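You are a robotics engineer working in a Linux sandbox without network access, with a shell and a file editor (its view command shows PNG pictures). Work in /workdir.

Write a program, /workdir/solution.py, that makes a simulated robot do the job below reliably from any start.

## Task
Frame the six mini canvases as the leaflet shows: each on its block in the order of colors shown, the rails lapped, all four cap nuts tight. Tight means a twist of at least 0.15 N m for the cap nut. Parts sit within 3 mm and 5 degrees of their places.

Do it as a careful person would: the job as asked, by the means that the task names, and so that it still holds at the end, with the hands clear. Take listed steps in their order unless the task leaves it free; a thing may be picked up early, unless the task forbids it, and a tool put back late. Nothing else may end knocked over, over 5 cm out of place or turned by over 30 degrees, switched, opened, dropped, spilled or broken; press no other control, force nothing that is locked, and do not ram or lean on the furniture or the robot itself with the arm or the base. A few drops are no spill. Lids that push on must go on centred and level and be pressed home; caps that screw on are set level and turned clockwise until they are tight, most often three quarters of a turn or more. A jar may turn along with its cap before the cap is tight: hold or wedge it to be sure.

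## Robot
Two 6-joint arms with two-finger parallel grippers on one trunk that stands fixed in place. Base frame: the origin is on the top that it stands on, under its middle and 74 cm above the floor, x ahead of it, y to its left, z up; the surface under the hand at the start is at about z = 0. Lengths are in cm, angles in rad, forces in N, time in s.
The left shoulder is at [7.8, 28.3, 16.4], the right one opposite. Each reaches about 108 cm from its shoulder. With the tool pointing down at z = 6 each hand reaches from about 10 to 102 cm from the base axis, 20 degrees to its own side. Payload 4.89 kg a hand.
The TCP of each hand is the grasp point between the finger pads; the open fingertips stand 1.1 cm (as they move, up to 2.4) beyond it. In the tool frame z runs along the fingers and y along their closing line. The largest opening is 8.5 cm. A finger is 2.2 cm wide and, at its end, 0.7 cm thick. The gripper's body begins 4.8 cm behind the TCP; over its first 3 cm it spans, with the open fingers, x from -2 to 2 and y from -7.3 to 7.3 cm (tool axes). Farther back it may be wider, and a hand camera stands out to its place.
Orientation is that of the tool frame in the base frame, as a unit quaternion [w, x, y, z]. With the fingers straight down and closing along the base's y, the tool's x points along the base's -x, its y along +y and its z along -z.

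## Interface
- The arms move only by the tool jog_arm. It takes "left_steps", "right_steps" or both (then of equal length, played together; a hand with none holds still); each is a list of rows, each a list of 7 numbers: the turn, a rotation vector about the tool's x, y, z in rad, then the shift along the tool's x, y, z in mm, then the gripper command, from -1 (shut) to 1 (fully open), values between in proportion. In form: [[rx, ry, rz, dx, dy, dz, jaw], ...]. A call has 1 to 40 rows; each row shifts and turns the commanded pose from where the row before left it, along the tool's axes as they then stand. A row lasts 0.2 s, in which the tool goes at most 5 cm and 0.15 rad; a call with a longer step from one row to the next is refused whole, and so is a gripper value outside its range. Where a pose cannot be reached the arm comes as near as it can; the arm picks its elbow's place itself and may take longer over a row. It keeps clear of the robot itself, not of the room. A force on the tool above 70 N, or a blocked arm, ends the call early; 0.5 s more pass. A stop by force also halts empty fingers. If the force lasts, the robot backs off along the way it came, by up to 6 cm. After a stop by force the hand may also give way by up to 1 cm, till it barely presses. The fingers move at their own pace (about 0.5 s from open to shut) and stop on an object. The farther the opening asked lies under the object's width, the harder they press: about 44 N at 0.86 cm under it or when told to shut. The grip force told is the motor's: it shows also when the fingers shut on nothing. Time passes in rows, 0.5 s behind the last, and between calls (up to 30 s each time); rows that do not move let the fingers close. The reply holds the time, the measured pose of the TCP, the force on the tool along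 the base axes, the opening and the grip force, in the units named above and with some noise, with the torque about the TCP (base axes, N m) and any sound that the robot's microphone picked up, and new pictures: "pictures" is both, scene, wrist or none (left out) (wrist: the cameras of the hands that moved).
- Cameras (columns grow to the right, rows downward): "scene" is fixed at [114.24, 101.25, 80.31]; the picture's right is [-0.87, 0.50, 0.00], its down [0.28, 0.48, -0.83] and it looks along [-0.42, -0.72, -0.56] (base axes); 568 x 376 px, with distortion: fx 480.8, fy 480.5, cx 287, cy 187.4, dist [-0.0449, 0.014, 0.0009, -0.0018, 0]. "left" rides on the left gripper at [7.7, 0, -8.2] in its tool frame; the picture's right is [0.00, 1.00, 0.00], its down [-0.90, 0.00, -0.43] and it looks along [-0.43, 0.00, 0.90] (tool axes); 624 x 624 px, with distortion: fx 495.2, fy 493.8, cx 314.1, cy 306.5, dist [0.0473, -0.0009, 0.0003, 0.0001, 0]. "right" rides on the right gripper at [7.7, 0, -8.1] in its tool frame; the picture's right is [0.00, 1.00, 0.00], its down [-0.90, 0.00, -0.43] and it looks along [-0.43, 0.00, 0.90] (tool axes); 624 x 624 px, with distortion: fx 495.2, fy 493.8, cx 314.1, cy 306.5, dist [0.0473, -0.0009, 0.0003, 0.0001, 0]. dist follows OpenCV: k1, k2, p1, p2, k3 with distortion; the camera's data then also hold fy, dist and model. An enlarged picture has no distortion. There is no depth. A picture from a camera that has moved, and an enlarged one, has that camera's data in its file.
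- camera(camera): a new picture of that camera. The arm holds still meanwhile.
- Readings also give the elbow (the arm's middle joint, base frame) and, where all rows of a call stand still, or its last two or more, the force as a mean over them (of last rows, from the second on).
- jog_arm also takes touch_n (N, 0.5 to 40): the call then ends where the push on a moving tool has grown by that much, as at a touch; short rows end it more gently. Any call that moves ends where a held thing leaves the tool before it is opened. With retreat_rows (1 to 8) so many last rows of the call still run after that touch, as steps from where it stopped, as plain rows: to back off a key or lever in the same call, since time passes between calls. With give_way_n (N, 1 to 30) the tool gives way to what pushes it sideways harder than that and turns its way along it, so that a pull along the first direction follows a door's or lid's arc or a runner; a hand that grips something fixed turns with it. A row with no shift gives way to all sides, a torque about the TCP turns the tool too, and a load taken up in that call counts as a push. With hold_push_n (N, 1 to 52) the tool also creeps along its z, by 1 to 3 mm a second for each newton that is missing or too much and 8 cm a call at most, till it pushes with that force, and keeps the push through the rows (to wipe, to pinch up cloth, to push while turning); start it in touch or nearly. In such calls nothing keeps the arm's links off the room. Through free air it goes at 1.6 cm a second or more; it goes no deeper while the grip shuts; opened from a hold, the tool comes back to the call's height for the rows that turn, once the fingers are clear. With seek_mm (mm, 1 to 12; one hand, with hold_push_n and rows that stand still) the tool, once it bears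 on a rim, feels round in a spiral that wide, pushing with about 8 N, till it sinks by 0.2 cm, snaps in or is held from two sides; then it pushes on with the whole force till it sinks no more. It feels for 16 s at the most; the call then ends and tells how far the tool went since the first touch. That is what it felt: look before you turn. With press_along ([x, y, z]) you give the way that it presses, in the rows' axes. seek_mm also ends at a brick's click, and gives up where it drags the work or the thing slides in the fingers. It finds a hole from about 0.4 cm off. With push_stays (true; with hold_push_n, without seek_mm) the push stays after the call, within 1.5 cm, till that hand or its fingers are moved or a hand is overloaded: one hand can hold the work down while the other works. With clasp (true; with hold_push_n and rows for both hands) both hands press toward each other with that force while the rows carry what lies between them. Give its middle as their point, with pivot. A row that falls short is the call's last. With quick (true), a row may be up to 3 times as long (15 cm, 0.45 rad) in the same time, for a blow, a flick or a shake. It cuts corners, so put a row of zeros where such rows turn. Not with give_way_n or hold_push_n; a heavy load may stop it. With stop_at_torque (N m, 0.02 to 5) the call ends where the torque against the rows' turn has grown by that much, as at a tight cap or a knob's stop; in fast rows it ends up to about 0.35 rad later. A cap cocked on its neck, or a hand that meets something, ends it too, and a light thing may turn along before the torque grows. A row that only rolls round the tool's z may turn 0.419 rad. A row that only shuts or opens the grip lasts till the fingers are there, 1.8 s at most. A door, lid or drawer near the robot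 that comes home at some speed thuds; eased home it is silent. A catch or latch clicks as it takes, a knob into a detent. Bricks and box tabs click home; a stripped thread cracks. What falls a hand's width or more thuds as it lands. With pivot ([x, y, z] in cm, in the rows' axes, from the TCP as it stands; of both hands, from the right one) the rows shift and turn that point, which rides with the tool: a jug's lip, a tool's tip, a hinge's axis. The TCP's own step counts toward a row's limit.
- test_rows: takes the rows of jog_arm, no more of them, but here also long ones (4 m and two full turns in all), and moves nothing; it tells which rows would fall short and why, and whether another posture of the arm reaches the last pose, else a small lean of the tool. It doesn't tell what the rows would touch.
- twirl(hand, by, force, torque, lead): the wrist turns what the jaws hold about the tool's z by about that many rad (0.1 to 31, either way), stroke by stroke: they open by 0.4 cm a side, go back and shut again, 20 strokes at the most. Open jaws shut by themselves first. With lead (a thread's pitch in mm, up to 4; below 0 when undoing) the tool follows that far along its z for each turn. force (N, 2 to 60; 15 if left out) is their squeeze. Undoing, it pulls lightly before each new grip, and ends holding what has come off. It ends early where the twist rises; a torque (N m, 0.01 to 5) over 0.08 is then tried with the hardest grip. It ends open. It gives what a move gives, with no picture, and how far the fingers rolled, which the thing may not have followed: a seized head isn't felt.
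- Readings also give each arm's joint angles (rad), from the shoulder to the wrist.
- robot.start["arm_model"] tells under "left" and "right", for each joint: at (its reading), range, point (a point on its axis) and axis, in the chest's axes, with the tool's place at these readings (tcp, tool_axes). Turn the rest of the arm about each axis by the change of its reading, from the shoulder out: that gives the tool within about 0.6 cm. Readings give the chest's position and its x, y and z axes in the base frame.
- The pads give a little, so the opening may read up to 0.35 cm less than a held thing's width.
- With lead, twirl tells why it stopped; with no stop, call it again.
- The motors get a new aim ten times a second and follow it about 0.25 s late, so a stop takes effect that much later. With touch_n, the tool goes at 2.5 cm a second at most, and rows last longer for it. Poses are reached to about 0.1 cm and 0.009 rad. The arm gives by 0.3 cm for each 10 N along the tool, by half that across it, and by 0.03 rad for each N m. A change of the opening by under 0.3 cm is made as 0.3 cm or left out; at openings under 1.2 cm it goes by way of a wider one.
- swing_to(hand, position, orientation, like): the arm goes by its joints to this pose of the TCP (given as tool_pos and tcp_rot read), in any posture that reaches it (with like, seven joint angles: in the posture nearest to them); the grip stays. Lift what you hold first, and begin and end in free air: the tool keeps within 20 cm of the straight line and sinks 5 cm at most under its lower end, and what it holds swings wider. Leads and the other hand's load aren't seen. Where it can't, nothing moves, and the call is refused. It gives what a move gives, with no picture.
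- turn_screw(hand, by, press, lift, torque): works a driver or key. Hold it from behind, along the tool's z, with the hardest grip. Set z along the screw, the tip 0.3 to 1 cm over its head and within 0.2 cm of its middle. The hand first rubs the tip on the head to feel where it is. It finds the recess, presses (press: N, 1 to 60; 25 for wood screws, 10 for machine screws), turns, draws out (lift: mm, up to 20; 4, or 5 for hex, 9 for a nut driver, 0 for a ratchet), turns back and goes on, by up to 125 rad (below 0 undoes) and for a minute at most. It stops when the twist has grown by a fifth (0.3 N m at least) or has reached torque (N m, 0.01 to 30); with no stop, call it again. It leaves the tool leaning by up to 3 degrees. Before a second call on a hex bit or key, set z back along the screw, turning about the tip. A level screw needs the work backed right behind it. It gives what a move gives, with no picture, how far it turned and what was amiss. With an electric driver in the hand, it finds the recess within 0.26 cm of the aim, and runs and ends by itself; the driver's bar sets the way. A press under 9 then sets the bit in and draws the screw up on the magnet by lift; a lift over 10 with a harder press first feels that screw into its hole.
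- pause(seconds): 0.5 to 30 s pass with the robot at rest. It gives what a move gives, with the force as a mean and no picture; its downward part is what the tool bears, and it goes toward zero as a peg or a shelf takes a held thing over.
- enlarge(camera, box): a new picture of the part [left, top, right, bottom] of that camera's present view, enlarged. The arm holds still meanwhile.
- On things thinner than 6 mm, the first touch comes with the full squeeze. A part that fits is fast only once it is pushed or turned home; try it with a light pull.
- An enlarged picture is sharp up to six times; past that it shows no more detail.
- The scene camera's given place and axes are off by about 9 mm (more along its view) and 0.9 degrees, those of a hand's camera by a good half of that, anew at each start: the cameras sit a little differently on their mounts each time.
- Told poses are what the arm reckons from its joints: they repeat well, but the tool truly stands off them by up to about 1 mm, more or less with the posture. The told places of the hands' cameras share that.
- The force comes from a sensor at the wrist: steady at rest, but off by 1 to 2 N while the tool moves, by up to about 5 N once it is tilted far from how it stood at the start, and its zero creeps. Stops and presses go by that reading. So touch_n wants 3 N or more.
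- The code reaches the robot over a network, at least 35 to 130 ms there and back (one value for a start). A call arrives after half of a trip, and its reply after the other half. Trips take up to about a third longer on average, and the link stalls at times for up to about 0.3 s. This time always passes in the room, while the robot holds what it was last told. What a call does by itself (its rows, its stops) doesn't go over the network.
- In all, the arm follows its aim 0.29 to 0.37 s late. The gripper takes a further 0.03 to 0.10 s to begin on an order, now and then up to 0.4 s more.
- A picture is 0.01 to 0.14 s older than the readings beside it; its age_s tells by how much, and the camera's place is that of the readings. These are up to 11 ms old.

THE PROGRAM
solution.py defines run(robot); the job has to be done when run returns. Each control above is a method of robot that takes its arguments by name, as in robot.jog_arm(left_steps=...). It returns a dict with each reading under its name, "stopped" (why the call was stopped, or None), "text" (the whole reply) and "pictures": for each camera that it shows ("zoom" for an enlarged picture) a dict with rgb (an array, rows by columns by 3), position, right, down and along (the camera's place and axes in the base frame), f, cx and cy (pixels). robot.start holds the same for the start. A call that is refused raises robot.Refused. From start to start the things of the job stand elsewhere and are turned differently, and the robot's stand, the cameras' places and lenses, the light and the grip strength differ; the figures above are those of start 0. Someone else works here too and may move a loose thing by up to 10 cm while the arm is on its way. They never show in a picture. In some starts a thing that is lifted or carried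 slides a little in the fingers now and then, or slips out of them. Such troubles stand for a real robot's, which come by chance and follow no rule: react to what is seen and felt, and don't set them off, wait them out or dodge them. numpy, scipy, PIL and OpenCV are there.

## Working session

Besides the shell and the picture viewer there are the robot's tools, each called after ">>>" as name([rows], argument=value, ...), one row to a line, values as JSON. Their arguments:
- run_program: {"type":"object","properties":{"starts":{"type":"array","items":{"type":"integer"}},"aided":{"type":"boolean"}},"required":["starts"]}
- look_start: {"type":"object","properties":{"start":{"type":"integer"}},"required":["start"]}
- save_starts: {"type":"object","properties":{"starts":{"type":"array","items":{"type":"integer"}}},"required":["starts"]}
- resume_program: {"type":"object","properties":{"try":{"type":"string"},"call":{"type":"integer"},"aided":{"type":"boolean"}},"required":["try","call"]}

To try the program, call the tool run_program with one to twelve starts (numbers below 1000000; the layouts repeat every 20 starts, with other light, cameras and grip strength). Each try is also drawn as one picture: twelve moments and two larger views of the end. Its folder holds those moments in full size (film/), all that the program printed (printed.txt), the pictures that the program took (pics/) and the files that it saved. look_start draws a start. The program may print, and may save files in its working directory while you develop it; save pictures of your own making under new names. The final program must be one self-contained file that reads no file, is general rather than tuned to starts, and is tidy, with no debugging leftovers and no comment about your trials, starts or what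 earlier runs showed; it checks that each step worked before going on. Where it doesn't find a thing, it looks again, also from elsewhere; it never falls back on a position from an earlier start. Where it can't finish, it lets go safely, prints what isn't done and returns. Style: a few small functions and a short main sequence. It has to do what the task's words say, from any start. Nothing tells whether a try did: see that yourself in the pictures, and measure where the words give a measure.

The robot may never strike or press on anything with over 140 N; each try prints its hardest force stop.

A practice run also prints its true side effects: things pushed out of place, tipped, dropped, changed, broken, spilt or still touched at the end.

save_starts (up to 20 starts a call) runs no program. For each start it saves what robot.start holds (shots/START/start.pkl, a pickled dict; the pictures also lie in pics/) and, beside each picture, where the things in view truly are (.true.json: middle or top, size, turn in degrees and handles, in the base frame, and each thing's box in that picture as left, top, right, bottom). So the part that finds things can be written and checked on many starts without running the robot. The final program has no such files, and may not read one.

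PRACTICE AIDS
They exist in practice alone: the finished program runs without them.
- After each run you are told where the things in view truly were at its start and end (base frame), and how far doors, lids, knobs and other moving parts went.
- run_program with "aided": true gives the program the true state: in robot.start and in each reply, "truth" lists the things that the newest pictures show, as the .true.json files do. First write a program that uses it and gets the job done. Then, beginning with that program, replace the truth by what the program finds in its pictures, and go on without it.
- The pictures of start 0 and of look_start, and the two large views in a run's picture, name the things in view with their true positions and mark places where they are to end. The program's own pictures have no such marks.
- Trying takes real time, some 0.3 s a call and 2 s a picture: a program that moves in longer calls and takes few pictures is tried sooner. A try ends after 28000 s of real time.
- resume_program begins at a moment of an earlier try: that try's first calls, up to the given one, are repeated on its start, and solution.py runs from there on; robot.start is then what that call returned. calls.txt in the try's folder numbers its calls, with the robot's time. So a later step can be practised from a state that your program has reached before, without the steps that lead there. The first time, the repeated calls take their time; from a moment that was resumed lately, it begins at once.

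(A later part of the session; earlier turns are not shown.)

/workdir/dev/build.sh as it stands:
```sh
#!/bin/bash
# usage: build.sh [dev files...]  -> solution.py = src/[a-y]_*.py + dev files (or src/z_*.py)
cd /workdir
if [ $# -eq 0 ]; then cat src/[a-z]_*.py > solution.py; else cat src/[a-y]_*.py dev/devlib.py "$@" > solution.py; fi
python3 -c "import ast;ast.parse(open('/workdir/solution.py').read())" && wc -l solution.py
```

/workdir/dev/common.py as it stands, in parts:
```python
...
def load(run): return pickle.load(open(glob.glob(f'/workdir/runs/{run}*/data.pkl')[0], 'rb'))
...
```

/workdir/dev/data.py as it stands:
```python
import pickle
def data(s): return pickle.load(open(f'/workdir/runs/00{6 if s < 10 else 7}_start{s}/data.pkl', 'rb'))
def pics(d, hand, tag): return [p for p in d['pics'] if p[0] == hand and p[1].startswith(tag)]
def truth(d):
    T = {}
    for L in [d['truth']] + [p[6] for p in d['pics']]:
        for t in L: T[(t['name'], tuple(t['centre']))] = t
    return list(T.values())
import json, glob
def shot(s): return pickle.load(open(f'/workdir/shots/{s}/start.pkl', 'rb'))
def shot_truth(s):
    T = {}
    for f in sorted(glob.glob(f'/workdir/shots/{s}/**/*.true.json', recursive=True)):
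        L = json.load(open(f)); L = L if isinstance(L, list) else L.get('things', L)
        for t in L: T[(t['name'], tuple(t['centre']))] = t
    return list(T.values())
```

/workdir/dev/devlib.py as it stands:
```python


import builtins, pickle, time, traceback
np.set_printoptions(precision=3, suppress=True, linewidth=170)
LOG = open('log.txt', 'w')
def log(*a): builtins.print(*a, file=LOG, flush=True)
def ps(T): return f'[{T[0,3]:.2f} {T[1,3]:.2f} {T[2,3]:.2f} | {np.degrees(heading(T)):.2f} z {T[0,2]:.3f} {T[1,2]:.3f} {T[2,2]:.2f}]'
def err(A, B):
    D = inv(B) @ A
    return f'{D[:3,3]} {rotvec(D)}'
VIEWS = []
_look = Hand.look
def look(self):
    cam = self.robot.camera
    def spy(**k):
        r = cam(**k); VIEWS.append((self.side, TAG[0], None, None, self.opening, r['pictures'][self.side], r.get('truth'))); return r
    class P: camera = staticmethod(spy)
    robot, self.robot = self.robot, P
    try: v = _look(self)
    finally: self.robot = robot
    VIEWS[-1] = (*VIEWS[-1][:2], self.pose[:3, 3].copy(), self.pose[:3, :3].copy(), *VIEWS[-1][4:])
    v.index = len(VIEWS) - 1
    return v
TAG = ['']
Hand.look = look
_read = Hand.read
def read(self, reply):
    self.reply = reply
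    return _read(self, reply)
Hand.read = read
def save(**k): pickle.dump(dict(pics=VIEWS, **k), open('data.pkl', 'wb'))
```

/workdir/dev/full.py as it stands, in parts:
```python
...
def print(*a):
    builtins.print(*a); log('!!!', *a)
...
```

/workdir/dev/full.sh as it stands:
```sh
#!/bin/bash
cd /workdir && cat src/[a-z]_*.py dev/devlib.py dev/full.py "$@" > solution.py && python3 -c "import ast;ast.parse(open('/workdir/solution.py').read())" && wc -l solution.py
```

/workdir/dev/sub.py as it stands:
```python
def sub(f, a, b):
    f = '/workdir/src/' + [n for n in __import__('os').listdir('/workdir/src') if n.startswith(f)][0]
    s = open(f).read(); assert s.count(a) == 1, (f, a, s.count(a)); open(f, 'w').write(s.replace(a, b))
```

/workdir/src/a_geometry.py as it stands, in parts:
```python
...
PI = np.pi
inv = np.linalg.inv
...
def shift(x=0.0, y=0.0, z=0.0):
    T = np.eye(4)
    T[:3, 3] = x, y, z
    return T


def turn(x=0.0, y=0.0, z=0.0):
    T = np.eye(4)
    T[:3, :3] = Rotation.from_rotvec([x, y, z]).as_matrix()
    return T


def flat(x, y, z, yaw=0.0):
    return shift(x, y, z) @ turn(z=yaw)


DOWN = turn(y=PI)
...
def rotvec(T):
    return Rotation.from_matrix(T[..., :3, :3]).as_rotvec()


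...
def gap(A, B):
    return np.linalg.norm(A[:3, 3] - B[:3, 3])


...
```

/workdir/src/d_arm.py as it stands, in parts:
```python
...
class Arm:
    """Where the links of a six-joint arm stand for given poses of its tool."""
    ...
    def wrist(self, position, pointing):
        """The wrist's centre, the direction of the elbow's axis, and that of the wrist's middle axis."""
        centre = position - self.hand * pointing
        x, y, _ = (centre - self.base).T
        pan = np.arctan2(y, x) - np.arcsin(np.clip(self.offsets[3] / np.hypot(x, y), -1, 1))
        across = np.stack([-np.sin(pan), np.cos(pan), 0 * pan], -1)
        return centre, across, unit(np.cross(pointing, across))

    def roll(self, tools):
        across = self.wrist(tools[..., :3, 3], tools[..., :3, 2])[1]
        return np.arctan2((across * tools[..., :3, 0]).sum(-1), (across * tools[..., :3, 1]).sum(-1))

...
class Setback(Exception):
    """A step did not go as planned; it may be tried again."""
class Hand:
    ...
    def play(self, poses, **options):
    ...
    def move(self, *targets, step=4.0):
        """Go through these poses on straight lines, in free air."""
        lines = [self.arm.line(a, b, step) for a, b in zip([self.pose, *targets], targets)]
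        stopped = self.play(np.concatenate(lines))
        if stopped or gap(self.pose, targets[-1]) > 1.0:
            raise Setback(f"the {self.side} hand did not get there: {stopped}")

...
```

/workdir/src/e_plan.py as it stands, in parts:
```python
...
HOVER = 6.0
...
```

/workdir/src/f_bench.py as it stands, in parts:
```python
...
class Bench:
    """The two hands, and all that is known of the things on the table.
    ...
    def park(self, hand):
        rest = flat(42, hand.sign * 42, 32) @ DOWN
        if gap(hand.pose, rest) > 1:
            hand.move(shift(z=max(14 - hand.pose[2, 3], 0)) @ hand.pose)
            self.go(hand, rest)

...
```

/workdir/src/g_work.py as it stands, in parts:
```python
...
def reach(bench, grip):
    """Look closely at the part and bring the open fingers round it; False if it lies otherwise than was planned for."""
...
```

```bash
cd /workdir && cat > dev/e5.py <<'EOF'

def run(robot):
    try: main(robot)
    except Exception: log(traceback.format_exc())
def main(robot):
    b = Bench(robot); rng = np.random.default_rng(0); R = []
    for h in b.hands: b.park(h)
    def test(h, poses):
        steps = inv([h.pose, *poses[:-1]]) @ poses
        rows = np.c_[rotvec(steps), 10 * steps[:, :3, 3], np.ones(len(steps))].tolist()
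        return robot.test_rows(**{f"{h.side}_steps": rows})
    h = b.left
    for T in (flat(43.4, 31, 3.5) @ DOWN @ turn(y=-0.59), flat(53.4, 31, 3.5) @ DOWN @ turn(y=-0.59), flat(43.4, 31, 3.5) @ DOWN @ turn(y=0.59), flat(123.4, 31, 3.5) @ DOWN):
        t0 = time.time(); r = test(h, np.array([shift(z=7) @ T, T]))
        log(ps(T), time.time() - t0, {k: v for k, v in r.items()})
    for k in range(260):
        h = b.hands[k % 2]
        tilt, d = rng.choice([0.4, 0.6, 0.8, 1.0]), rng.uniform(-1.7, 1.7)
        T = shift(rng.uniform(32, 62), h.sign * rng.uniform(-5, 50), 3.5) @ turn(z=d) @ turn(y=-tilt) @ turn(z=rng.choice([0, PI, 1.5, -1.5])) @ DOWN
        if abs(h.arm.roll(T)) > 2.9: continue
        line = h.arm.line(h.pose, shift(z=7) @ T)
        r = test(h, np.array([*line[::-4][::-1], T]))
        R.append((h.side, T, r))
    pickle.dump(R, open('reach.pkl', 'wb'))
EOF
dev/build.sh dev/e5.py
```

```text
1465 solution.py
```

>>> run_program(starts=[23])

```text
start 23: the program ran to its end; ended at 25 s after 257 calls; force stops 0; side effects: none; picture: runs/022_start23/film.png
truly, at the start (base frame, cm): frame backboard middle [47.6, 3.5, 2.2], turned 90.0 degrees; long rail middle [48.8, -39.4, 1.9], turned -9.0 degrees; short rail middle [54.1, -32.3, 1.9], turned 177.0 degrees; long rail middle [53.5, -26.5, 1.9], turned 177.0 degrees; short rail middle [54.8, -15.1, 1.1], turned -5.0 degrees; purple mini canvas middle [44.5, 31.0, 1.5], turned 90.0 degrees; pink mini canvas middle [55.5, 39.5, 1.5], turned 90.0 degrees; orange mini canvas middle [46.4, 23.4, 1.5], turned 90.0 degrees; yellow mini canvas middle [55.5, 22.5, 1.5], turned 90.0 degrees; teal mini canvas middle [44.5, 39.5, 1.5], turned 90.0 degrees; blue mini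 canvas middle [55.5, 31.0, 1.5], turned 90.0 degrees; cap nut middle [64.5, 22.3, 1.6], turned 90.0 degrees; cap nut middle [70.0, 21.9, 1.0], turned -93.0 degrees; cap nut middle [66.4, 36.4, 1.6], turned 143.0 degrees; cap nut middle [63.6, 26.2, 1.6], turned 68.0 degrees; parts board middle [52.5, 31.0, 0.5], turned 90.0 degrees
truly, at the end (base frame, cm): frame backboard middle [47.6, 3.5, 2.2], turned 90.0 degrees; long rail middle [48.8, -39.4, 1.9], turned -9.0 degrees; short rail middle [54.1, -32.3, 1.9], turned 177.0 degrees; long rail middle [53.5, -26.5, 1.9], turned 177.0 degrees; short rail middle [54.8, -15.1, 1.1], turned -5.0 degrees; purple mini canvas middle [44.5, 31.0, 1.5], turned 90.0 degrees; pink mini canvas middle [55.5, 39.5, 1.5], turned 90.0 degrees; orange mini canvas middle [46.4, 23.4, 1.5], turned 90.0 degrees; yellow mini canvas middle [55.5, 22.5, 1.5], turned 90.0 degrees; teal mini canvas middle [44.5, 39.5, 1.5], turned 90.0 degrees; blue mini canvas middle [55.5, 31.0, 1.5], turned 90.0 degrees; cap nut middle [64.5, 22.3, 1.6], turned 90.0 degrees; cap nut middle [70.0, 21.9, 1.0], turned -93.0 degrees; cap nut middle [66.4, 36.4, 1.6], turned 143.0 degrees; cap nut middle [63.6, 26.2, 1.6], turned 68.0 degrees; paint-stained t-shirt middle [29.0, -53.5, 5.4], its own corners (two of the hem, then the upper outer ends) [[26.9, -62.9, 0.2], [27.3, -59.2, 0.1], [36.8, -63.4, 2.1], [30.6, -63.0, 0.2]], the middle of its top edge [28.9, -48.6, 9.9], 12% lying open
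```

```bash
cd /workdir && cat runs/022_start23/log.txt | cut -c1-1200
```

```text
[43.40 31.00 3.50 | 180.00 z 0.556 0.000 -0.83] 0.10485172271728516 {'stopped': None, 'text': "left hand would fall short: row 2 (row 2: the arm would meet the robot's body; short by 3.8 cm and 0.0 rad; no clear posture reaches the last pose from here; it does with the tool turned by [-0.157, 0.192, -0.105] rad about the base axes)", 'left hand would fall short': "row 2 (row 2: the arm would meet the robot's body; short by 3.8 cm and 0.0 rad; no clear posture reaches the last pose from here; it does with the tool turned by [-0.157, 0.192, -0.105] rad about the base axes)", 'pictures': {}}
[53.40 31.00 3.50 | 180.00 z 0.556 0.000 -0.83] 0.09123110771179199 {'stopped': None, 'text': 'every row is in reach', 'every row is in reach': '', 'pictures': {}}
[43.40 31.00 3.50 | 180.00 z -0.556 0.000 -0.83] 0.09660696983337402 {'stopped': None, 'text': 'every row is in reach', 'every row is in reach': '', 'pictures': {}}
[123.40 31.00 3.50 | 180.00 z 0.000 0.000 -1.00] 0.12083172798156738 {'stopped': None, 'text': 'left hand would fall short: row 1, 2 (row 1: joint 3 at its end (1 is at the shoulder); short by 30.1 cm and 0.0 rad; no clear posture reaches the last pose from here)', 'left hand would fall short': 'row 1, 2 (row 1: joint 3 at its end (1 is at the shoulder); short by 30.1 cm and 0.0 rad; no clear posture reaches the last pose from here)', 'pictures': {}}
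```

```bash
cd /workdir/dev && cat > t_reach.py <<'EOF'
from common import *
st = shot(3); A = {s: Arm(st['arm_model'][s], st['chest position']) for s in ('left', 'right')}
R = pickle.load(open('../runs/022_start23/reach.pkl', 'rb')); rows = []
for side, T, r in R:
    a = A[side]; c, across, m = a.wrist(T[:3, 3], T[:3, 2]); w2 = c - a.link * m; w1 = w2 - (a.offsets[3] - a.offsets[2]) * across
    ok = 'every' in r['text']
    rows.append((np.linalg.norm(w2 - a.offsets[3] * across - a.base), ok, side[0], w2.round(0), w1.round(0), c.round(0), '' if ok else r['text'][28:130]))
rows.sort(key=lambda r: r[0])
print(len(rows), sum(not r[1] for r in rows))
for k, r in enumerate(rows):
    if not r[1] or k < 25: print(f'{r[0]:.1f}', *r[1:])
EOF
python3 t_reach.py
```

```text
249 33
3.6 False r [ 19. -38.  19.] [  6. -39.  19.] [ 20. -47.  20.]  row 4, 5 (row 4: the arm would meet the robot's body; short by 5.4 cm and 0.279 rad; no clear posture
4.1 False l [ 9. 29. 13.] [ 9. 41. 13.] [17. 29. 20.] row 4, 5 (row 4: the arm would meet the robot's body; short by 6.7 cm and 0.436 rad; no clear posture 
6.5 False l [19. 37. 21.] [10. 45. 21.] [26. 45. 20.] row 6, 7 (row 6: the arm would meet the robot's body; short by 2.2 cm and 0.262 rad; another posture o
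6.6 False r [ 21. -42.  17.] [ 10. -48.  17.] [ 25. -50.  20.]  row 4, 5 (row 4: the arm would meet the robot's body; short by 3.7 cm and 0.279 rad; another posture 
6.7 False l [17. 31. 18.] [12. 43. 18.] [24. 34. 23.] row 2, 3 (row 2: the arm would meet the robot's body; short by 3.0 cm and 0.087 rad; another posture o
6.7 False r [ 17. -31.  18.] [ 12. -43.  18.] [ 24. -34.  23.]  row 4, 5 (row 4: the arm would meet the robot's body; short by 3.1 cm and 0.244 rad; another posture 
7.1 False l [20. 37. 20.] [11. 46. 20.] [26. 44. 23.] row 3, 4 (row 3: the arm would meet the robot's body; short by 1.8 cm and 0.122 rad; another posture o
7.5 False l [18. 35. 22.] [10. 45. 22.] [26. 42. 20.] row 5, 6 (row 5: the arm would meet the robot's body; short by 1.4 cm and 0.122 rad; another posture o
7.9 False l [12. 28. 14.] [13. 40. 14.] [19. 27. 20.] row 5, 6 (row 5: the arm would meet the robot's body; short by 5.8 cm and 0.419 rad; another posture o
8.1 False r [ 21. -41.  12.] [ 10. -47.  12.] [ 25. -49.  17.]  row 5, 6, 7 (row 5: the arm would meet the robot's body; short by 1.7 cm and 0.262 rad; another postu
9.4 False r [ 20. -48.  21.] [  8. -50.  21.] [ 22. -56.  17.]  row 4, 5 (row 4: the arm would meet the robot's body; short by 2.4 cm and 0.192 rad; another posture 
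10.1 False r [ 18. -32.  21.] [  6. -33.  21.] [ 19. -41.  17.]  row 19, 20, 21, 22, 23, 24, 25, 26, 27, 28 (row 19: the arm would meet the robot's body; short by 1.1
10.2 False r [ 20. -35.  22.] [ 14. -46.  22.] [ 28. -40.  26.]  row 5 (row 5: the arm would meet the robot's body; short by 7.2 cm and 0.017 rad; another posture of 
10.5 False l [18. 31. 22.] [15. 44. 22.] [27. 34. 26.] row 4 (row 4: the arm would meet the robot's body; short by 6.7 cm and 0.0 rad; another posture of the
10.6 False l [11. 31.  9.] [-0. 38.  9.] [14. 37. 17.] row 12, 13, 14, 15, 16, 17, 18, 19 (row 12: the arm would meet the robot's body; short by 1.0 cm and 0
10.7 False r [ 20. -34.  22.] [ 14. -45.  22.] [ 28. -38.  26.]  row 7 (row 7: the arm would meet the robot's body; short by 6.6 cm and 0.0 rad; another posture of th
10.9 False l [19. 31. 19.] [16. 44. 19.] [28. 33. 23.] row 5, 6 (row 5: the arm would meet the robot's body; short by 0.5 cm and 0.052 rad; another posture o
11.0 False r [ 17. -29.  15.] [ 17. -42.  15.] [ 26. -29.  20.]  row 6, 7 (row 6: the arm would meet the robot's body; short by 4.1 cm and 0.244 rad; another posture 
11.1 False r [ 20. -50.  22.] [  8. -51.  22.] [ 21. -58.  17.]  row 7 (row 7: the arm would meet the robot's body; short by 6.0 cm and 0.0 rad; another posture of th
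11.5 False r [ 20. -37.  26.] [ 11. -46.  26.] [ 27. -44.  23.]  row 5, 6 (row 5: the arm would meet the robot's body; short by 1.0 cm and 0.087 rad; another posture 
11.6 False l [20. 33. 22.] [16. 45. 22.] [29. 36. 26.] row 3 (row 3: the arm would meet the robot's body; short by 5.8 cm and 0.0 rad; another posture of the
11.8 False l [21. 34. 22.] [16. 45. 22.] [29. 38. 26.] row 4 (row 4: the arm would meet the robot's body; short by 5.4 cm and 0.0 rad; no clear posture reach
12.3 False l [20. 34. 24.] [15. 45. 24.] [29. 37. 26.] row 3 (row 3: the arm would meet the robot's body; short by 4.4 cm and 0.0 rad; no clear posture reach
12.3 False l [15. 26. 13.] [18. 39. 13.] [22. 25. 20.] row 5, 6 (row 5: the arm would meet the robot's body; short by 5.3 cm and 0.384 rad; no clear posture 
12.6 False l [22. 39.  9.] [14. 48.  9.] [27. 43. 17.] row 4, 5 (row 4: the arm would meet the robot's body; short by 5.3 cm and 0.401 rad; no clear posture 
12.7 False l [24. 46. 18.] [13. 53. 18.] [29. 55. 20.] row 3 (row 3: the arm would meet the robot's body; short by 5.8 cm and 0.0 rad; no clear posture reach
12.9 False l [23. 43. 25.] [12. 50. 25.] [28. 52. 23.] row 4 (row 4: the arm would meet the robot's body; short by 3.2 cm and 0.0 rad; no clear posture reach
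13.9 False l [14. 25. 13.] [19. 37. 13.] [21. 23. 20.] row 3, 4 (row 3: the arm would meet the robot's body; short by 4.3 cm and 0.14 rad; no clear posture r
13.9 False r [ 22. -35.   8.] [ 16. -47.   8.] [ 28. -38.  17.]  row 4, 5 (row 4: the arm would meet the robot's body; short by 5.0 cm and 0.349 rad; no clear posture
14.3 False r [ 16. -25.  18.] [ 20. -37.  18.] [ 25. -22.  20.]  row 3 (row 3: the arm would meet the robot's body; short by 3.1 cm and 0.0 rad; no clear posture reac
14.7 False l [20. 30.  9.] [19. 43.  9.] [27. 31. 17.] row 3, 4 (row 3: the arm would meet the robot's body; short by 3.7 cm and 0.175 rad; no clear posture 
15.1 False l [12. 23. 16.] [19. 34. 16.] [20. 18. 20.] row 7 (row 7: the arm would meet the robot's body; short by 2.9 cm and 0.0 rad; no clear posture reach
51.8 False r [15. 10. 21.] [27.  5. 21.] [19. 18. 17.]  row 4, 5 (row 4: the arm would meet the other arm; short by 0.5 cm and 0.017 rad; no clear posture re
```

```bash
cd /workdir/dev && python3 - <<'EOF'
from sub import sub
sub('d', "    ROLL_LIMIT = 2.95\n", "    ROLL_LIMIT, LEAST_REACH = 2.95, 20.0\n")
sub('d', '''        reachable = (reach[:, 0] < self.upper + self.fore - 2) & (np.abs(self.roll(tools)) < self.ROLL_LIMIT)
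        return np.where(reachable, room, -99.0)''', '''        reachable = (reach[:, 0] > self.LEAST_REACH) & (reach[:, 0] < self.upper + self.fore - 2)
        return np.where(reachable & (np.abs(self.roll(tools)) < self.ROLL_LIMIT), room, -99.0)''')
sub('d', '''        stopped = self.play(np.concatenate(lines))
        if stopped or gap(self.pose, targets[-1]) > 1.0:
            raise Setback(f"the {self.side} hand did not get there: {stopped}")
''', '''        stopped = self.play(np.concatenate(lines))
        if stopped or gap(self.pose, targets[-1]) > 1.0:
            raise Setback(f"the {self.side} hand {stopped or 'fell short'}")
''')
sub('d', '''        return self.play(self.arm.line(self.pose, target, 0.4), touch_n=force) is not None
''', '''        stopped = self.play(self.arm.line(self.pose, target, 0.4), touch_n=force)
        if not stopped and gap(self.pose, target) > 1.0:
            raise Setback(f"the {self.side} hand fell short")
        return bool(stopped)
''')
sub('g', '''    clear = hand.pose @ shift(z=-2.5)
    hand.move(clear, shift(z=HOVER - 2) @ clear, step=1.5)
''', '''    hand.play(hand.arm.line(hand.pose, hand.pose @ shift(z=-2.5), 1.5))
    hand.move(shift(z=HOVER - 2) @ hand.pose, step=2)
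''')
sub('f', "board.score > 0.4:", "board.score > 0.3:")
EOF
cd .. && dev/full.sh
```

```text
1527 solution.py
```

>>> run_program(starts=[41,42,43,45,46,47,48,49])

```text
start 41: the program ran to its end; ended at 1387 s after 533 calls; force stops 0; side effects: none; picture: runs/023_start41/film.png
truly, at the start (base frame, cm): frame backboard middle [50.2, 0.6, 2.2], turned -12.0 degrees; long rail middle [49.3, -37.6, 1.9], turned 170.0 degrees; short rail middle [51.3, -32.1, 1.9], turned 170.0 degrees; long rail middle [51.3, -26.2, 1.9], turned 170.0 degrees; short rail middle [48.0, -20.1, 1.9], turned -12.0 degrees; purple mini canvas middle [44.5, 31.0, 1.5], turned 90.0 degrees; pink mini canvas middle [55.5, 39.5, 1.5], turned 90.0 degrees; orange mini canvas middle [46.7, 20.1, 1.5], turned -18.0 degrees; yellow mini canvas middle [58.7, 19.4, 1.5], turned -91.0 degrees; teal mini canvas middle [44.5, 39.5, 1.5], turned 90.0 degrees; blue mini canvas middle [54.0, 30.7, 1.5], turned 175.0 degrees; cap nut middle [67.6, 35.8, 1.6], turned 93.0 degrees; cap nut middle [69.9, 24.0, 1.0], turned 85.0 degrees; cap nut middle [62.4, 30.1, 1.6], turned -66.0 degrees; cap nut middle [59.9, 34.3, 1.6], turned 125.0 degrees; parts board middle [52.5, 31.0, 0.5], turned 90.0 degrees
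truly, at the end (base frame, cm): frame backboard middle [50.0, 0.8, 2.2], turned -11.0 degrees; long rail middle [47.8, -9.3, 2.4], turned 168.0 degrees; short rail middle [37.5, 3.3, 2.4], turned -102.0 degrees; long rail middle [52.1, 10.8, 2.4], turned 168.0 degrees; short rail middle [62.3, -1.8, 2.4], turned 78.0 degrees; purple mini canvas middle [56.0, -4.8, 2.6], turned -11.0 degrees; pink mini canvas middle [49.1, -3.4, 2.6], turned -12.0 degrees; orange mini canvas middle [42.3, -1.9, 2.6], turned -11.0 degrees; yellow mini canvas middle [57.7, 3.5, 2.6], turned 168.0 degrees; teal mini canvas middle [50.8, 4.8, 2.6], turned -12.0 degrees; blue mini canvas middle [44.0, 6.2, 2.6], turned 169.0 degrees; cap nut middle [39.7, 13.3, 4.1], turned 49.0 degrees; cap nut middle [35.6, -6.7, 4.1], turned -4.0 degrees; cap nut middle [60.3, -11.7, 4.1], turned -121.0 degrees; cap nut middle [64.3, 8.2, 4.1], turned 74.0 degrees; paint-stained t-shirt middle [29.0, -53.5, 5.4], its own corners (two of the hem, then the upper outer ends) [[26.9, -62.9, 0.2], [27.3, -59.2, 0.1], [36.8, -63.4, 2.1], [30.6, -63.0, 0.2]], the middle of its top edge [28.9, -48.6, 9.9], 12% lying open
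At the canvas on block 5: the fingers missed the canvas.

start 42: the program ran to its end; ended at 380 s after 247 calls; force stops 0; side effects: ff long1 is still touched; picture: runs/023_start42/film.png
truly, at the start (base frame, cm): frame backboard middle [58.5, 0.1, 2.2], turned 77.0 degrees; long rail middle [54.6, -40.0, 1.9], turned -180.0 degrees; short rail middle [57.7, -33.1, 1.9], turned -179.0 degrees; long rail middle [56.6, -27.3, 1.9], turned -179.0 degrees; short rail middle [57.5, -21.5, 1.9], turned -179.0 degrees; purple mini canvas middle [44.5, 31.0, 1.5], turned 90.0 degrees; pink mini canvas middle [55.5, 39.5, 1.5], turned 90.0 degrees; orange mini canvas middle [45.7, 20.7, 1.5], turned -178.0 degrees; yellow mini canvas middle [55.5, 22.5, 1.5], turned 90.0 degrees; teal mini canvas middle [46.6, 38.8, 1.5], turned -80.0 degrees; blue mini canvas middle [56.9, 30.8, 1.5], turned -176.0 degrees; cap nut middle [66.1, 17.1, 1.0], turned -5.0 degrees; cap nut middle [64.5, 28.1, 1.6], turned 90.0 degrees; cap nut middle [62.1, 20.9, 1.6], turned 164.0 degrees; cap nut middle [63.8, 38.1, 1.6], turned -153.0 degrees; parts board middle [52.5, 31.0, 0.5], turned 90.0 degrees
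truly, at the end (base frame, cm): frame backboard middle [58.5, 0.1, 2.2], turned 78.0 degrees; long rail middle [54.6, -39.8, 1.9], turned -180.0 degrees; short rail middle [57.7, -33.1, 1.9], turned -179.0 degrees; long rail middle [48.5, 2.3, 2.4], turned -102.0 degrees; short rail middle [57.5, -21.5, 1.9], turned -179.0 degrees; purple mini canvas middle [53.0, -5.9, 2.6], turned 78.0 degrees; pink mini canvas middle [54.4, 1.0, 2.6], turned 78.0 degrees; orange mini canvas middle [55.9, 7.8, 2.6], turned -103.0 degrees; yellow mini canvas middle [61.1, -7.7, 2.6], turned 78.0 degrees; teal mini canvas middle [62.7, -0.8, 2.6], turned -103.0 degrees; blue mini canvas middle [64.2, 6.0, 2.6], turned 78.0 degrees; cap nut middle [66.1, 17.1, 1.0], turned -5.0 degrees; cap nut middle [64.5, 28.1, 1.6], turned 90.0 degrees; cap nut middle [62.1, 20.9, 1.6], turned 164.0 degrees; cap nut middle [63.8, 38.1, 1.6], turned -153.0 degrees; parts board middle [56.6, -30.2, 0.5], turned 91.0 degrees
At the long rail 2: the left hand fell short.
At the long rail 2: the left hand fell short.
At the long rail 2: the left hand fell short.
At the long rail 2: the left hand fell short.
At the long rail 2: the left hand fell short.
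At the long rail 2: the left hand fell short.
Stopped: the long rail 2 could not be put in. Not done: long rail 2, short rail 1, short rail 2, cap nut 1, cap nut 2, cap nut 3, cap nut 4.
Could not tidy up: the left hand fell short.

start 43: the program ran to its end; ended at 1231 s after 480 calls; force stops 0; side effects: none; picture: runs/023_start43/film.png
truly, at the start (base frame, cm): frame backboard middle [47.6, 3.5, 2.2], turned 90.0 degrees; long rail middle [48.8, -39.4, 1.9], turned -9.0 degrees; short rail middle [54.1, -32.3, 1.9], turned 177.0 degrees; long rail middle [53.5, -26.5, 1.9], turned 177.0 degrees; short rail middle [54.8, -15.1, 1.1], turned -5.0 degrees; purple mini canvas middle [44.5, 31.0, 1.5], turned 90.0 degrees; pink mini canvas middle [55.5, 39.5, 1.5], turned 90.0 degrees; orange mini canvas middle [46.4, 23.4, 1.5], turned 90.0 degrees; yellow mini canvas middle [55.5, 22.5, 1.5], turned 90.0 degrees; teal mini canvas middle [44.5, 39.5, 1.5], turned 90.0 degrees; blue mini canvas middle [55.5, 31.0, 1.5], turned 90.0 degrees; cap nut middle [64.5, 22.3, 1.6], turned 90.0 degrees; cap nut middle [70.0, 21.9, 1.0], turned -93.0 degrees; cap nut middle [66.4, 36.4, 1.6], turned 143.0 degrees; cap nut middle [63.6, 26.2, 1.6], turned 68.0 degrees; parts board middle [52.5, 31.0, 0.5], turned 90.0 degrees
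truly, at the end (base frame, cm): frame backboard middle [47.2, 3.7, 2.2], turned 90.0 degrees; long rail middle [36.9, 3.8, 2.4], turned 90.0 degrees; short rail middle [47.2, 16.4, 2.4], turned -180.0 degrees; long rail middle [57.5, 3.7, 2.4], turned -90.0 degrees; short rail middle [47.1, -8.9, 2.4], turned 0.0 degrees; purple mini canvas middle [43.0, -3.3, 2.6], turned 90.0 degrees; pink mini canvas middle [43.1, 3.7, 2.6], turned 90.0 degrees; orange mini canvas middle [43.0, 10.7, 2.6], turned 90.0 degrees; yellow mini canvas middle [51.4, -3.3, 2.6], turned 90.0 degrees; teal mini canvas middle [51.4, 3.7, 2.6], turned 90.0 degrees; blue mini canvas middle [51.4, 10.7, 2.6], turned 90.0 degrees; cap nut middle [37.0, -8.9, 4.1], turned 54.0 degrees; cap nut middle [37.0, 16.3, 4.1], turned 179.0 degrees; cap nut middle [57.4, -8.9, 4.1], turned 75.0 degrees; cap nut middle [57.4, 16.3, 4.1], turned 33.0 degrees; paint-stained t-shirt middle [29.0, -53.5, 5.4], its own corners (two of the hem, then the upper outer ends) [[26.9, -62.9, 0.2], [27.3, -59.2, 0.1], [36.8, -63.4, 2.1], [30.6, -63.0, 0.2]], the middle of its top edge [28.9, -48.6, 9.9], 12% lying open

start 45: the program ran to its end; ended at 1351 s after 593 calls; force stops 0; side effects: none; picture: runs/023_start45/film.png
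truly, at the start (base frame, cm): frame backboard middle [53.9, -4.0, 2.2], turned 1.0 degrees; long rail middle [54.2, -39.0, 1.9], turned 176.0 degrees; short rail middle [55.6, -33.2, 1.9], turned 176.0 degrees; long rail middle [59.5, -27.5, 1.9], turned 170.0 degrees; short rail middle [56.5, -21.7, 1.9], turned 176.0 degrees; purple mini canvas middle [49.5, 31.0, 1.5], turned 90.0 degrees; pink mini canvas middle [60.5, 39.5, 1.5], turned 90.0 degrees; orange mini canvas middle [50.7, 22.2, 1.5], turned 106.0 degrees; yellow mini canvas middle [60.5, 22.5, 1.5], turned 90.0 degrees; teal mini canvas middle [49.5, 39.5, 1.5], turned 90.0 degrees; blue mini canvas middle [60.5, 31.0, 1.5], turned 90.0 degrees; cap nut middle [74.5, 18.2, 1.0], turned 58.0 degrees; cap nut middle [74.8, 27.2, 1.0], turned 83.0 degrees; cap nut middle [67.2, 26.8, 1.6], turned 76.0 degrees; cap nut middle [67.2, 41.0, 1.6], turned -144.0 degrees; parts board middle [54.8, -30.3, 0.5], turned 86.0 degrees
truly, at the end (base frame, cm): frame backboard middle [53.8, -3.9, 2.2], turned 0.0 degrees; long rail middle [53.9, 6.4, 2.4], turned -180.0 degrees; short rail middle [66.5, -3.9, 2.5], turned -90.0 degrees; long rail middle [53.8, -14.2, 2.4], turned -180.0 degrees; short rail middle [41.2, -4.0, 2.4], turned -90.0 degrees; purple mini canvas middle [46.9, 0.2, 2.6], turned 0.0 degrees; pink mini canvas middle [53.8, 0.2, 2.6], turned 0.0 degrees; orange mini canvas middle [60.8, 0.3, 2.6], turned 0.0 degrees; yellow mini canvas middle [46.8, -8.1, 2.6], turned 0.0 degrees; teal mini canvas middle [53.8, -8.1, 2.6], turned 0.0 degrees; blue mini canvas middle [60.9, -8.1, 2.6], turned 0.0 degrees; cap nut middle [66.5, -14.1, 4.1], turned 43.0 degrees; cap nut middle [73.8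, 27.6, 1.2], turned 72.0 degrees; cap nut middle [41.2, 6.3, 4.1], turned 32.0 degrees; cap nut middle [41.3, -14.1, 4.1], turned 131.0 degrees; parts board middle [57.5, 31.0, 0.5], turned 90.0 degrees
At the long rail 1: the right hand stopped in row 4 (right hand): the held thing left the tool; the commanded pose is now the measured one.
At the cap nut 4: the left hand stopped in row 4 (left hand): the held thing left the tool; the commanded pose is now the measured one.
At the cap nut 4: the left hand fell short.
At the cap nut 4: the left hand fell short.
At the cap nut 4: the left hand fell short.
At the cap nut 4: the left hand fell short.
At the cap nut 4: the left hand fell short.
Stopped: the cap nut 4 could not be put in. Not done: cap nut 4.
Could not tidy up: the left hand fell short.

start 46: the program ran to its end; ended at 1330 s after 484 calls; force stops 0; side effects: none; picture: runs/023_start46/film.png
truly, at the start (base frame, cm): frame backboard middle [52.7, 6.0, 2.2], turned -158.0 degrees; long rail middle [54.4, -33.4, 1.9], turned 179.0 degrees; short rail middle [53.1, -25.3, 1.9], turned -2.0 degrees; long rail middle [54.6, -21.8, 1.9], turned 179.0 degrees; short rail middle [55.7, -16.0, 1.9], turned 179.0 degrees; purple mini canvas middle [44.5, 36.0, 1.5], turned 90.0 degrees; pink mini canvas middle [57.5, 43.3, 1.5], turned -91.0 degrees; orange mini canvas middle [46.0, 29.4, 1.5], turned -97.0 degrees; yellow mini canvas middle [58.8, 28.0, 1.5], turned 14.0 degrees; teal mini canvas middle [44.9, 45.4, 1.5], turned -134.0 degrees; blue mini canvas middle [55.5, 36.0, 1.5], turned 90.0 degrees; cap nut middle [64.5, 27.3, 1.6], turned 90.0 degrees; cap nut middle [66.8, 32.6, 1.6], turned 161.0 degrees; cap nut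 middle [52.7, 28.5, 1.6], turned 29.0 degrees; cap nut middle [66.5, 43.1, 1.6], turned -117.0 degrees; parts board middle [54.6, -24.7, 0.5], turned 89.0 degrees
truly, at the end (base frame, cm): frame backboard middle [52.5, 6.1, 2.2], turned -158.0 degrees; long rail middle [48.8, 15.7, 2.4], turned -158.0 degrees; short rail middle [40.8, 1.5, 2.4], turned 111.0 degrees; long rail middle [56.3, -3.4, 2.4], turned -159.0 degrees; short rail middle [64.3, 10.7, 2.4], turned 111.0 degrees; purple mini canvas middle [44.4, 7.5, 2.6], turned 21.0 degrees; pink mini canvas middle [50.9, 10.0, 2.6], turned -158.0 degrees; orange mini canvas middle [57.4, 12.6, 2.6], turned -159.0 degrees; yellow mini canvas middle [47.6, -0.4, 2.6], turned 21.0 degrees; teal mini canvas middle [54.1, 2.2, 2.6], turned -158.0 degrees; blue mini canvas middle [60.6, 4.8, 2.6], turned 22.0 degrees; cap nut middle [37.0, 11.0, 4.1], turned 12.0 degrees; cap nut middle [60.4, 20.3, 4.1], turned 146.0 degrees; cap nut middle [44.5, -8.0, 4.1], turned -34.0 degrees; cap nut middle [67.9, 1.3, 4.1], turned -178.0 degrees; paint-stained t-shirt middle [29.0, -48.5, 5.4], its own corners (two of the hem, then the upper outer ends) [[26.9, -57.9, 0.2], [27.3, -54.2, 0.1], [36.8, -58.3, 2.1], [30.6, -58.0, 0.2]], the middle of its top edge [28.9, -43.6, 9.9], 12% lying open
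At the canvas on block 1: the fingers met something beside the canvas.

start 47: the program ran to its end; ended at 689 s after 460 calls; force stops 0; side effects: none; picture: runs/023_start47/film.png
truly, at the start (base frame, cm): frame backboard middle [65.9, 3.9, 2.2], turned -91.0 degrees; long rail middle [58.7, -34.7, 1.9], turned -175.0 degrees; short rail middle [58.7, -26.2, 1.9], turned -179.0 degrees; long rail middle [59.8, -20.4, 1.9], turned 10.0 degrees; short rail middle [58.5, -14.6, 1.9], turned -179.0 degrees; purple mini canvas middle [49.5, 36.0, 1.5], turned 90.0 degrees; pink mini canvas middle [63.1, 44.9, 1.5], turned -97.0 degrees; orange mini canvas middle [49.5, 24.4, 1.5], turned 147.0 degrees; yellow mini canvas middle [60.5, 27.5, 1.5], turned 90.0 degrees; teal mini canvas middle [50.8, 46.3, 1.5], turned 47.0 degrees; blue mini canvas middle [60.5, 36.0, 1.5], turned 90.0 degrees; cap nut middle [72.9, 28.0, 1.6], turned 69.0 degrees; cap nut middle [69.5, 33.1, 1.6], turned 90.0 degrees; cap nut middle [71.5, 40.5, 1.6], turned -114.0 degrees; cap nut middle [69.5, 44.7, 1.6], turned 90.0 degrees; parts board middle [57.5, 36.0, 0.5], turned 90.0 degrees
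truly, at the end (base frame, cm): frame backboard middle [65.9, 3.9, 2.2], turned -91.0 degrees; long rail middle [55.7, 4.2, 2.4], turned -91.0 degrees; short rail middle [66.2, 16.6, 2.4], turned 179.0 degrees; long rail middle [76.2, 3.7, 2.4], turned -91.0 degrees; short rail middle [65.8, -8.8, 2.4], turned 179.0 degrees; pink mini canvas middle [61.7, 4.0, 2.6], turned -91.0 degrees; orange mini canvas middle [61.9, 11.0, 2.6], turned 89.0 degrees; yellow mini canvas middle [70.0, -3.2, 2.6], turned 89.0 degrees; teal mini canvas middle [70.2, 3.8, 2.6], turned 89.0 degrees; blue mini canvas middle [70.2, 10.8, 2.6], turned 89.0 degrees; cap nut middle [72.9, 28.0, 1.6], turned 69.0 degrees; cap nut middle [69.5, 33.1, 1.6], turned 90.0 degrees; cap nut middle [71.5, 40.5, 1.6], turned -115.0 degrees; cap nut middle [69.5, 44.7, 1.6], turned 90.0 degrees; paint-stained t-shirt middle [34.0, -48.5, 5.4], its own corners (two of the hem, then the upper outer ends) [[31.9, -57.9, 0.2], [32.3, -54.2, 0.1], [41.8, -58.4, 2.1], [35.6, -58.0, 0.2]], the middle of its top edge [33.9, -43.6, 9.9], 12% lying open; parts board middle [57.5, 36.0, 0.5], turned 90.0 degrees
At the cap nut 1: the right hand stopped in row 4 (right hand): the arm was blocked (forearm on something outside); the commanded pose is now the measured one.
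At the cap nut 1: the right hand stopped in row 5 (right hand): the arm was blocked (forearm on something outside); the commanded pose is now the measured one.
At the cap nut 1: the right hand stopped in row 4 (right hand): the arm was blocked (forearm on something outside); the commanded pose is now the measured one.
At the cap nut 1: the right hand stopped in row 5 (right hand): the arm was blocked (forearm on something outside); the commanded pose is now the measured one.
At the cap nut 1: the right hand stopped in row 5 (right hand): the arm was blocked (forearm on something outside); the commanded pose is now the measured one.
At the cap nut 1: the right hand stopped in row 4 (right hand): the arm was blocked (forearm on something outside); the commanded pose is now the measured one.
Stopped: the cap nut 1 could not be put in. Not done: cap nut 1, cap nut 2, cap nut 3, cap nut 4.

start 48: the program ran to its end; ended at 438 s after 292 calls; force stops 0; side effects: none; picture: runs/023_start48/film.png
truly, at the start (base frame, cm): frame backboard middle [55.7, -0.2, 2.2], turned 89.0 degrees; long rail middle [52.1, -39.2, 1.9], turned -179.0 degrees; short rail middle [53.0, -33.4, 1.9], turned -179.0 degrees; long rail middle [56.0, -24.4, 1.9], turned -179.0 degrees; short rail middle [59.9, -19.6, 1.9], turned 2.0 degrees; purple mini canvas middle [44.5, 31.0, 1.5], turned 90.0 degrees; pink mini canvas middle [55.5, 39.5, 1.5], turned 90.0 degrees; orange mini canvas middle [44.5, 22.5, 1.5], turned 90.0 degrees; yellow mini canvas middle [58.4, 20.6, 1.5], turned 170.0 degrees; teal mini canvas middle [44.5, 39.5, 1.5], turned 90.0 degrees; blue mini canvas middle [54.7, 31.5, 1.5], turned 55.0 degrees; cap nut middle [67.2, 18.0, 1.1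], turned 137.0 degrees; cap nut middle [63.4, 30.0, 1.6], turned 145.0 degrees; cap nut middle [64.5, 33.9, 1.6], turned 90.0 degrees; cap nut middle [64.4, 41.9, 1.6], turned 135.0 degrees; parts board middle [52.0, -30.5, 0.5], turned 91.0 degrees
truly, at the end (base frame, cm): frame backboard middle [55.7, -0.2, 2.2], turned 89.0 degrees; long rail middle [52.2, -39.1, 1.9], turned -179.0 degrees; short rail middle [53.0, -33.4, 1.9], turned -179.0 degrees; long rail middle [45.4, -0.1, 2.4], turned 89.0 degrees; short rail middle [59.9, -19.6, 1.9], turned 2.0 degrees; purple mini canvas middle [51.5, -7.2, 2.6], turned 89.0 degrees; pink mini canvas middle [51.6, -0.1, 2.6], turned 89.0 degrees; orange mini canvas middle [51.7, 6.9, 2.6], turned 89.0 degrees; yellow mini canvas middle [59.8, -7.3, 2.6], turned 89.0 degrees; teal mini canvas middle [60.0, -0.3, 2.6], turned 89.0 degrees; blue mini canvas middle [60.1, 6.7, 2.6], turned 89.0 degrees; cap nut middle [67.2, 18.0, 1.1], turned 137.0 degrees; cap nut middle [63.4, 30.0, 1.6], turned 145.0 degrees; cap nut middle [64.5, 33.9, 1.6], turned 90.0 degrees; cap nut middle [64.4, 41.9, 1.6], turned 135.0 degrees; parts board middle [52.0, -30.5, 0.5], turned 91.0 degrees
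At the canvas on block 2: the canvas has slipped in the fingers.
At the long rail 2: the left hand fell short.
At the long rail 2: the left hand fell short.
At the long rail 2: the left hand fell short.
At the long rail 2: the left hand fell short.
At the long rail 2: the left hand fell short.
At the long rail 2: the left hand fell short.
Stopped: the long rail 2 could not be put in. Not done: long rail 2, short rail 1, short rail 2, cap nut 1, cap nut 2, cap nut 3, cap nut 4.
Could not tidy up: the left hand fell short.

start 49: the program ran to its end; ended at 1359 s after 553 calls; force stops 0; side effects: none; picture: runs/023_start49/film.png
truly, at the start (base frame, cm): frame backboard middle [59.2, 1.0, 2.2], turned 17.0 degrees; long rail middle [56.0, -39.7, 1.9], turned 171.0 degrees; short rail middle [57.9, -34.1, 1.9], turned 171.0 degrees; long rail middle [57.8, -28.2, 1.9], turned 171.0 degrees; short rail middle [59.7, -22.7, 1.9], turned 171.0 degrees; purple mini canvas middle [49.5, 31.0, 1.5], turned 90.0 degrees; pink mini canvas middle [60.5, 39.5, 1.5], turned 90.0 degrees; orange mini canvas middle [49.5, 22.5, 1.5], turned 90.0 degrees; yellow mini canvas middle [64.6, 21.7, 1.5], turned -16.0 degrees; teal mini canvas middle [49.5, 39.5, 1.5], turned 90.0 degrees; blue mini canvas middle [60.5, 31.0, 1.5], turned 90.0 degrees; cap nut middle [71.8, 19.7, 1.6], turned 170.0 degrees; cap nut middle [71.5, 32.8, 1.6], turned -52.0 degrees; cap nut middle [74.9, 38.3, 1.0], turned -94.0 degrees; cap nut middle [69.5, 39.7, 1.6], turned 90.0 degrees; parts board middle [57.4, -31.1, 0.5], turned 81.0 degrees
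truly, at the end (base frame, cm): frame backboard middle [59.1, 1.0, 2.2], turned 16.0 degrees; long rail middle [56.2, 10.9, 2.4], turned -164.0 degrees; short rail middle [71.2, 4.6, 2.5], turned -74.0 degrees; long rail middle [62.0, -8.8, 2.4], turned -163.0 degrees; short rail middle [47.0, -2.6, 2.4], turned -74.0 degrees; purple mini canvas middle [51.1, 3.0, 2.6], turned 16.0 degrees; pink mini canvas middle [57.9, 5.0, 2.6], turned 16.0 degrees; orange mini canvas middle [64.6, 7.0, 2.6], turned 17.0 degrees; yellow mini canvas middle [53.5, -4.9, 2.6], turned 16.0 degrees; teal mini canvas middle [60.3, -3.0, 2.6], turned 16.0 degrees; blue mini canvas middle [67.0, -1.0, 2.6], turned 17.0 degrees; cap nut middle [74.0, -5.2, 4.1], turned 129.0 degrees; cap nut middle [44.1, 7.2, 4.1], turned -92.0 degrees; cap nut middle [74.9, 38.3, 1.0], turned -94.0 degrees; cap nut middle [49.9, -12.3, 4.1], turned 1.0 degrees; paint-stained t-shirt middle [34.0, -53.5, 5.4], its own corners (two of the hem, then the upper outer ends) [[31.9, -62.9, 0.2], [32.3, -59.2, 0.1], [41.8, -63.4, 2.1], [35.6, -63.0, 0.2]], the middle of its top edge [33.9, -48.6, 9.9], 12% lying open
At the cap nut 4: the right hand fell short.
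At the cap nut 4: the right hand fell short.
At the cap nut 4: the right hand fell short.
At the cap nut 4: the right hand fell short.
At the cap nut 4: the right hand fell short.
At the cap nut 4: the right hand fell short.
Stopped: the cap nut 4 could not be put in. Not done: cap nut 4.
```

```bash
cd /workdir; echo == 42; dev/lg 023_start42 "long rail 1" 34 190 | grep -v "fit (\|open "; echo == 48; dev/lg 023_start48 "long rail 2" 16 190
```

```text
== 42
310s > install (<long rail 1 [0.00 10.20 2.40 | 0.00 z1.00] 0.00>)
  best_move () = (<grip right c0.5 o3.3 <long rail [56.58 -27.33 1.92 | -179.22 z1.00] 0.81> hold [6.60 -0.00 2.42 | -0.00 z-1.00]> [48.51 2.41 2.40 | -102.33 z1.00])
  locate (v54 v55)) = <long rail [56.62 -27.23 1.80 | -179.21 z1.00] 0.84>
  settle 3s [ 0.026  0.015 -0.011] [ 0.    -0.002  0.008]
  feel False [50.10 -27.29 4.20 | -179.08 z-1.00] off [ 0.076  0.035 -0.021] F [0.4, -0.4, 0.1] w 3.24
  326s > lift ()
  328s > lower ()
    settle 6s [ 0.024 -0.032 -0.037] [0.004 0.007 0.001]
    feel False [47.16 -4.06 5.86 | -102.18 z 0.005 -0.016 -1.00] off [ 0.02  -0.02  -0.007] F [0.3, -0.1, -0.3] w 2.2
    STOP right stopped in row 5 (right hand): touch [1.0, -0.1, 0.6] [0.04, -0.02, -0.15]
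    feel True [47.06 -4.02 4.69 | -101.77 z-1.00] off [-0.01   0.01   0.573] F [1.0, -0.1, 0.6] w 2.2
  lower  = [48.53 2.37 2.40 | -102.42 z1.00]
  348s > check ()
    locate (v57 v58)) = <long rail 1 [48.51 2.34 2.40 | 77.77 z1.00] 0.92>
350s > install (<long rail 2 [0.00 -10.20 2.40 | 0.00 z1.00] 0.00>)
  best_move () = (<grip left c2.2 o3.3 <long rail [54.54 -39.90 2.00 | -179.98 z1.00] 0.84> hold [7.69 -0.00 2.63 | -0.00 z -0.383 0.000 -0.92]> [68.48 -2.08 2.40 | -102.49 z1.00])
  locate (v59 v60)) = <long rail [54.48 -39.83 1.91 | -179.82 z1.00] 0.86>
  settle 5s [-0.951 -0.036  2.904] [ 0.012 -0.004  0.007]
  feel False [46.75 -39.78 4.52 | -179.76 z 0.381 0.001 -0.92] off [-0.038  0.071 -0.017] F [0.1, -0.7, 1.0] w 3.31
  371s > lift ()
!!! At the long rail 2: the left hand fell short.
  374s > empty_hands ()
    374s > set_down ()
!!! At the long rail 2: the left hand fell short.
== 48
396s > install (<long rail 2 [0.00 -10.20 2.40 | 0.00 z1.00] 0.00>)
  best_move () = (<grip left c2.2 o3.3 <long rail [51.03 -39.09 2.20 | -179.46 z -0.001 0.030 1.00] 0.91> hold [7.69 -0.00 2.63 | -0.00 z -0.383 0.000 -0.92]> [66.02 -0.42 2.40 | 89.32 z1.00
  open 3.30 -> 3.31 F 0.0
  locate (v70 v71)) = <long rail [51.94 -39.21 1.92 | -179.54 z -0.001 0.030 1.00] 0.89>
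  best_move () = (<grip left c2.2 o3.3 <long rail [51.94 -39.21 1.92 | -179.54 z -0.001 0.030 1.00] 0.89> hold [7.69 -0.00 2.63 | -0.00 z -0.383 0.000 -0.92]> [66.02 -0.42 2.40 | 89.32 z1.00
  open 3.30 -> 3.31 F 0.0
  locate (v72 v73)) = <long rail [51.94 -39.21 1.93 | -179.53 z -0.001 0.030 1.00] 0.89>
  settle 2s [-0.008 -0.004  0.054] [ 0.002 -0.004 -0.003]
  feel False [44.32 -39.19 4.63 | -178.84 z 0.379 -0.023 -0.93] off [0.074 0.007 0.072] F [-1.2, -0.5, 1.1] w 3.31
  412s > lift ()
    open 1.30 -> 2.20 F 38.8
  415s > lower ()
!!! At the long rail 2: the left hand fell short.
  416s > empty_hands ()
    416s > set_down ()
      STOP left stopped in row 19 (left hand): touch [-0.9, -0.4, 1.5] [0.09, -0.04, 0.02]
```

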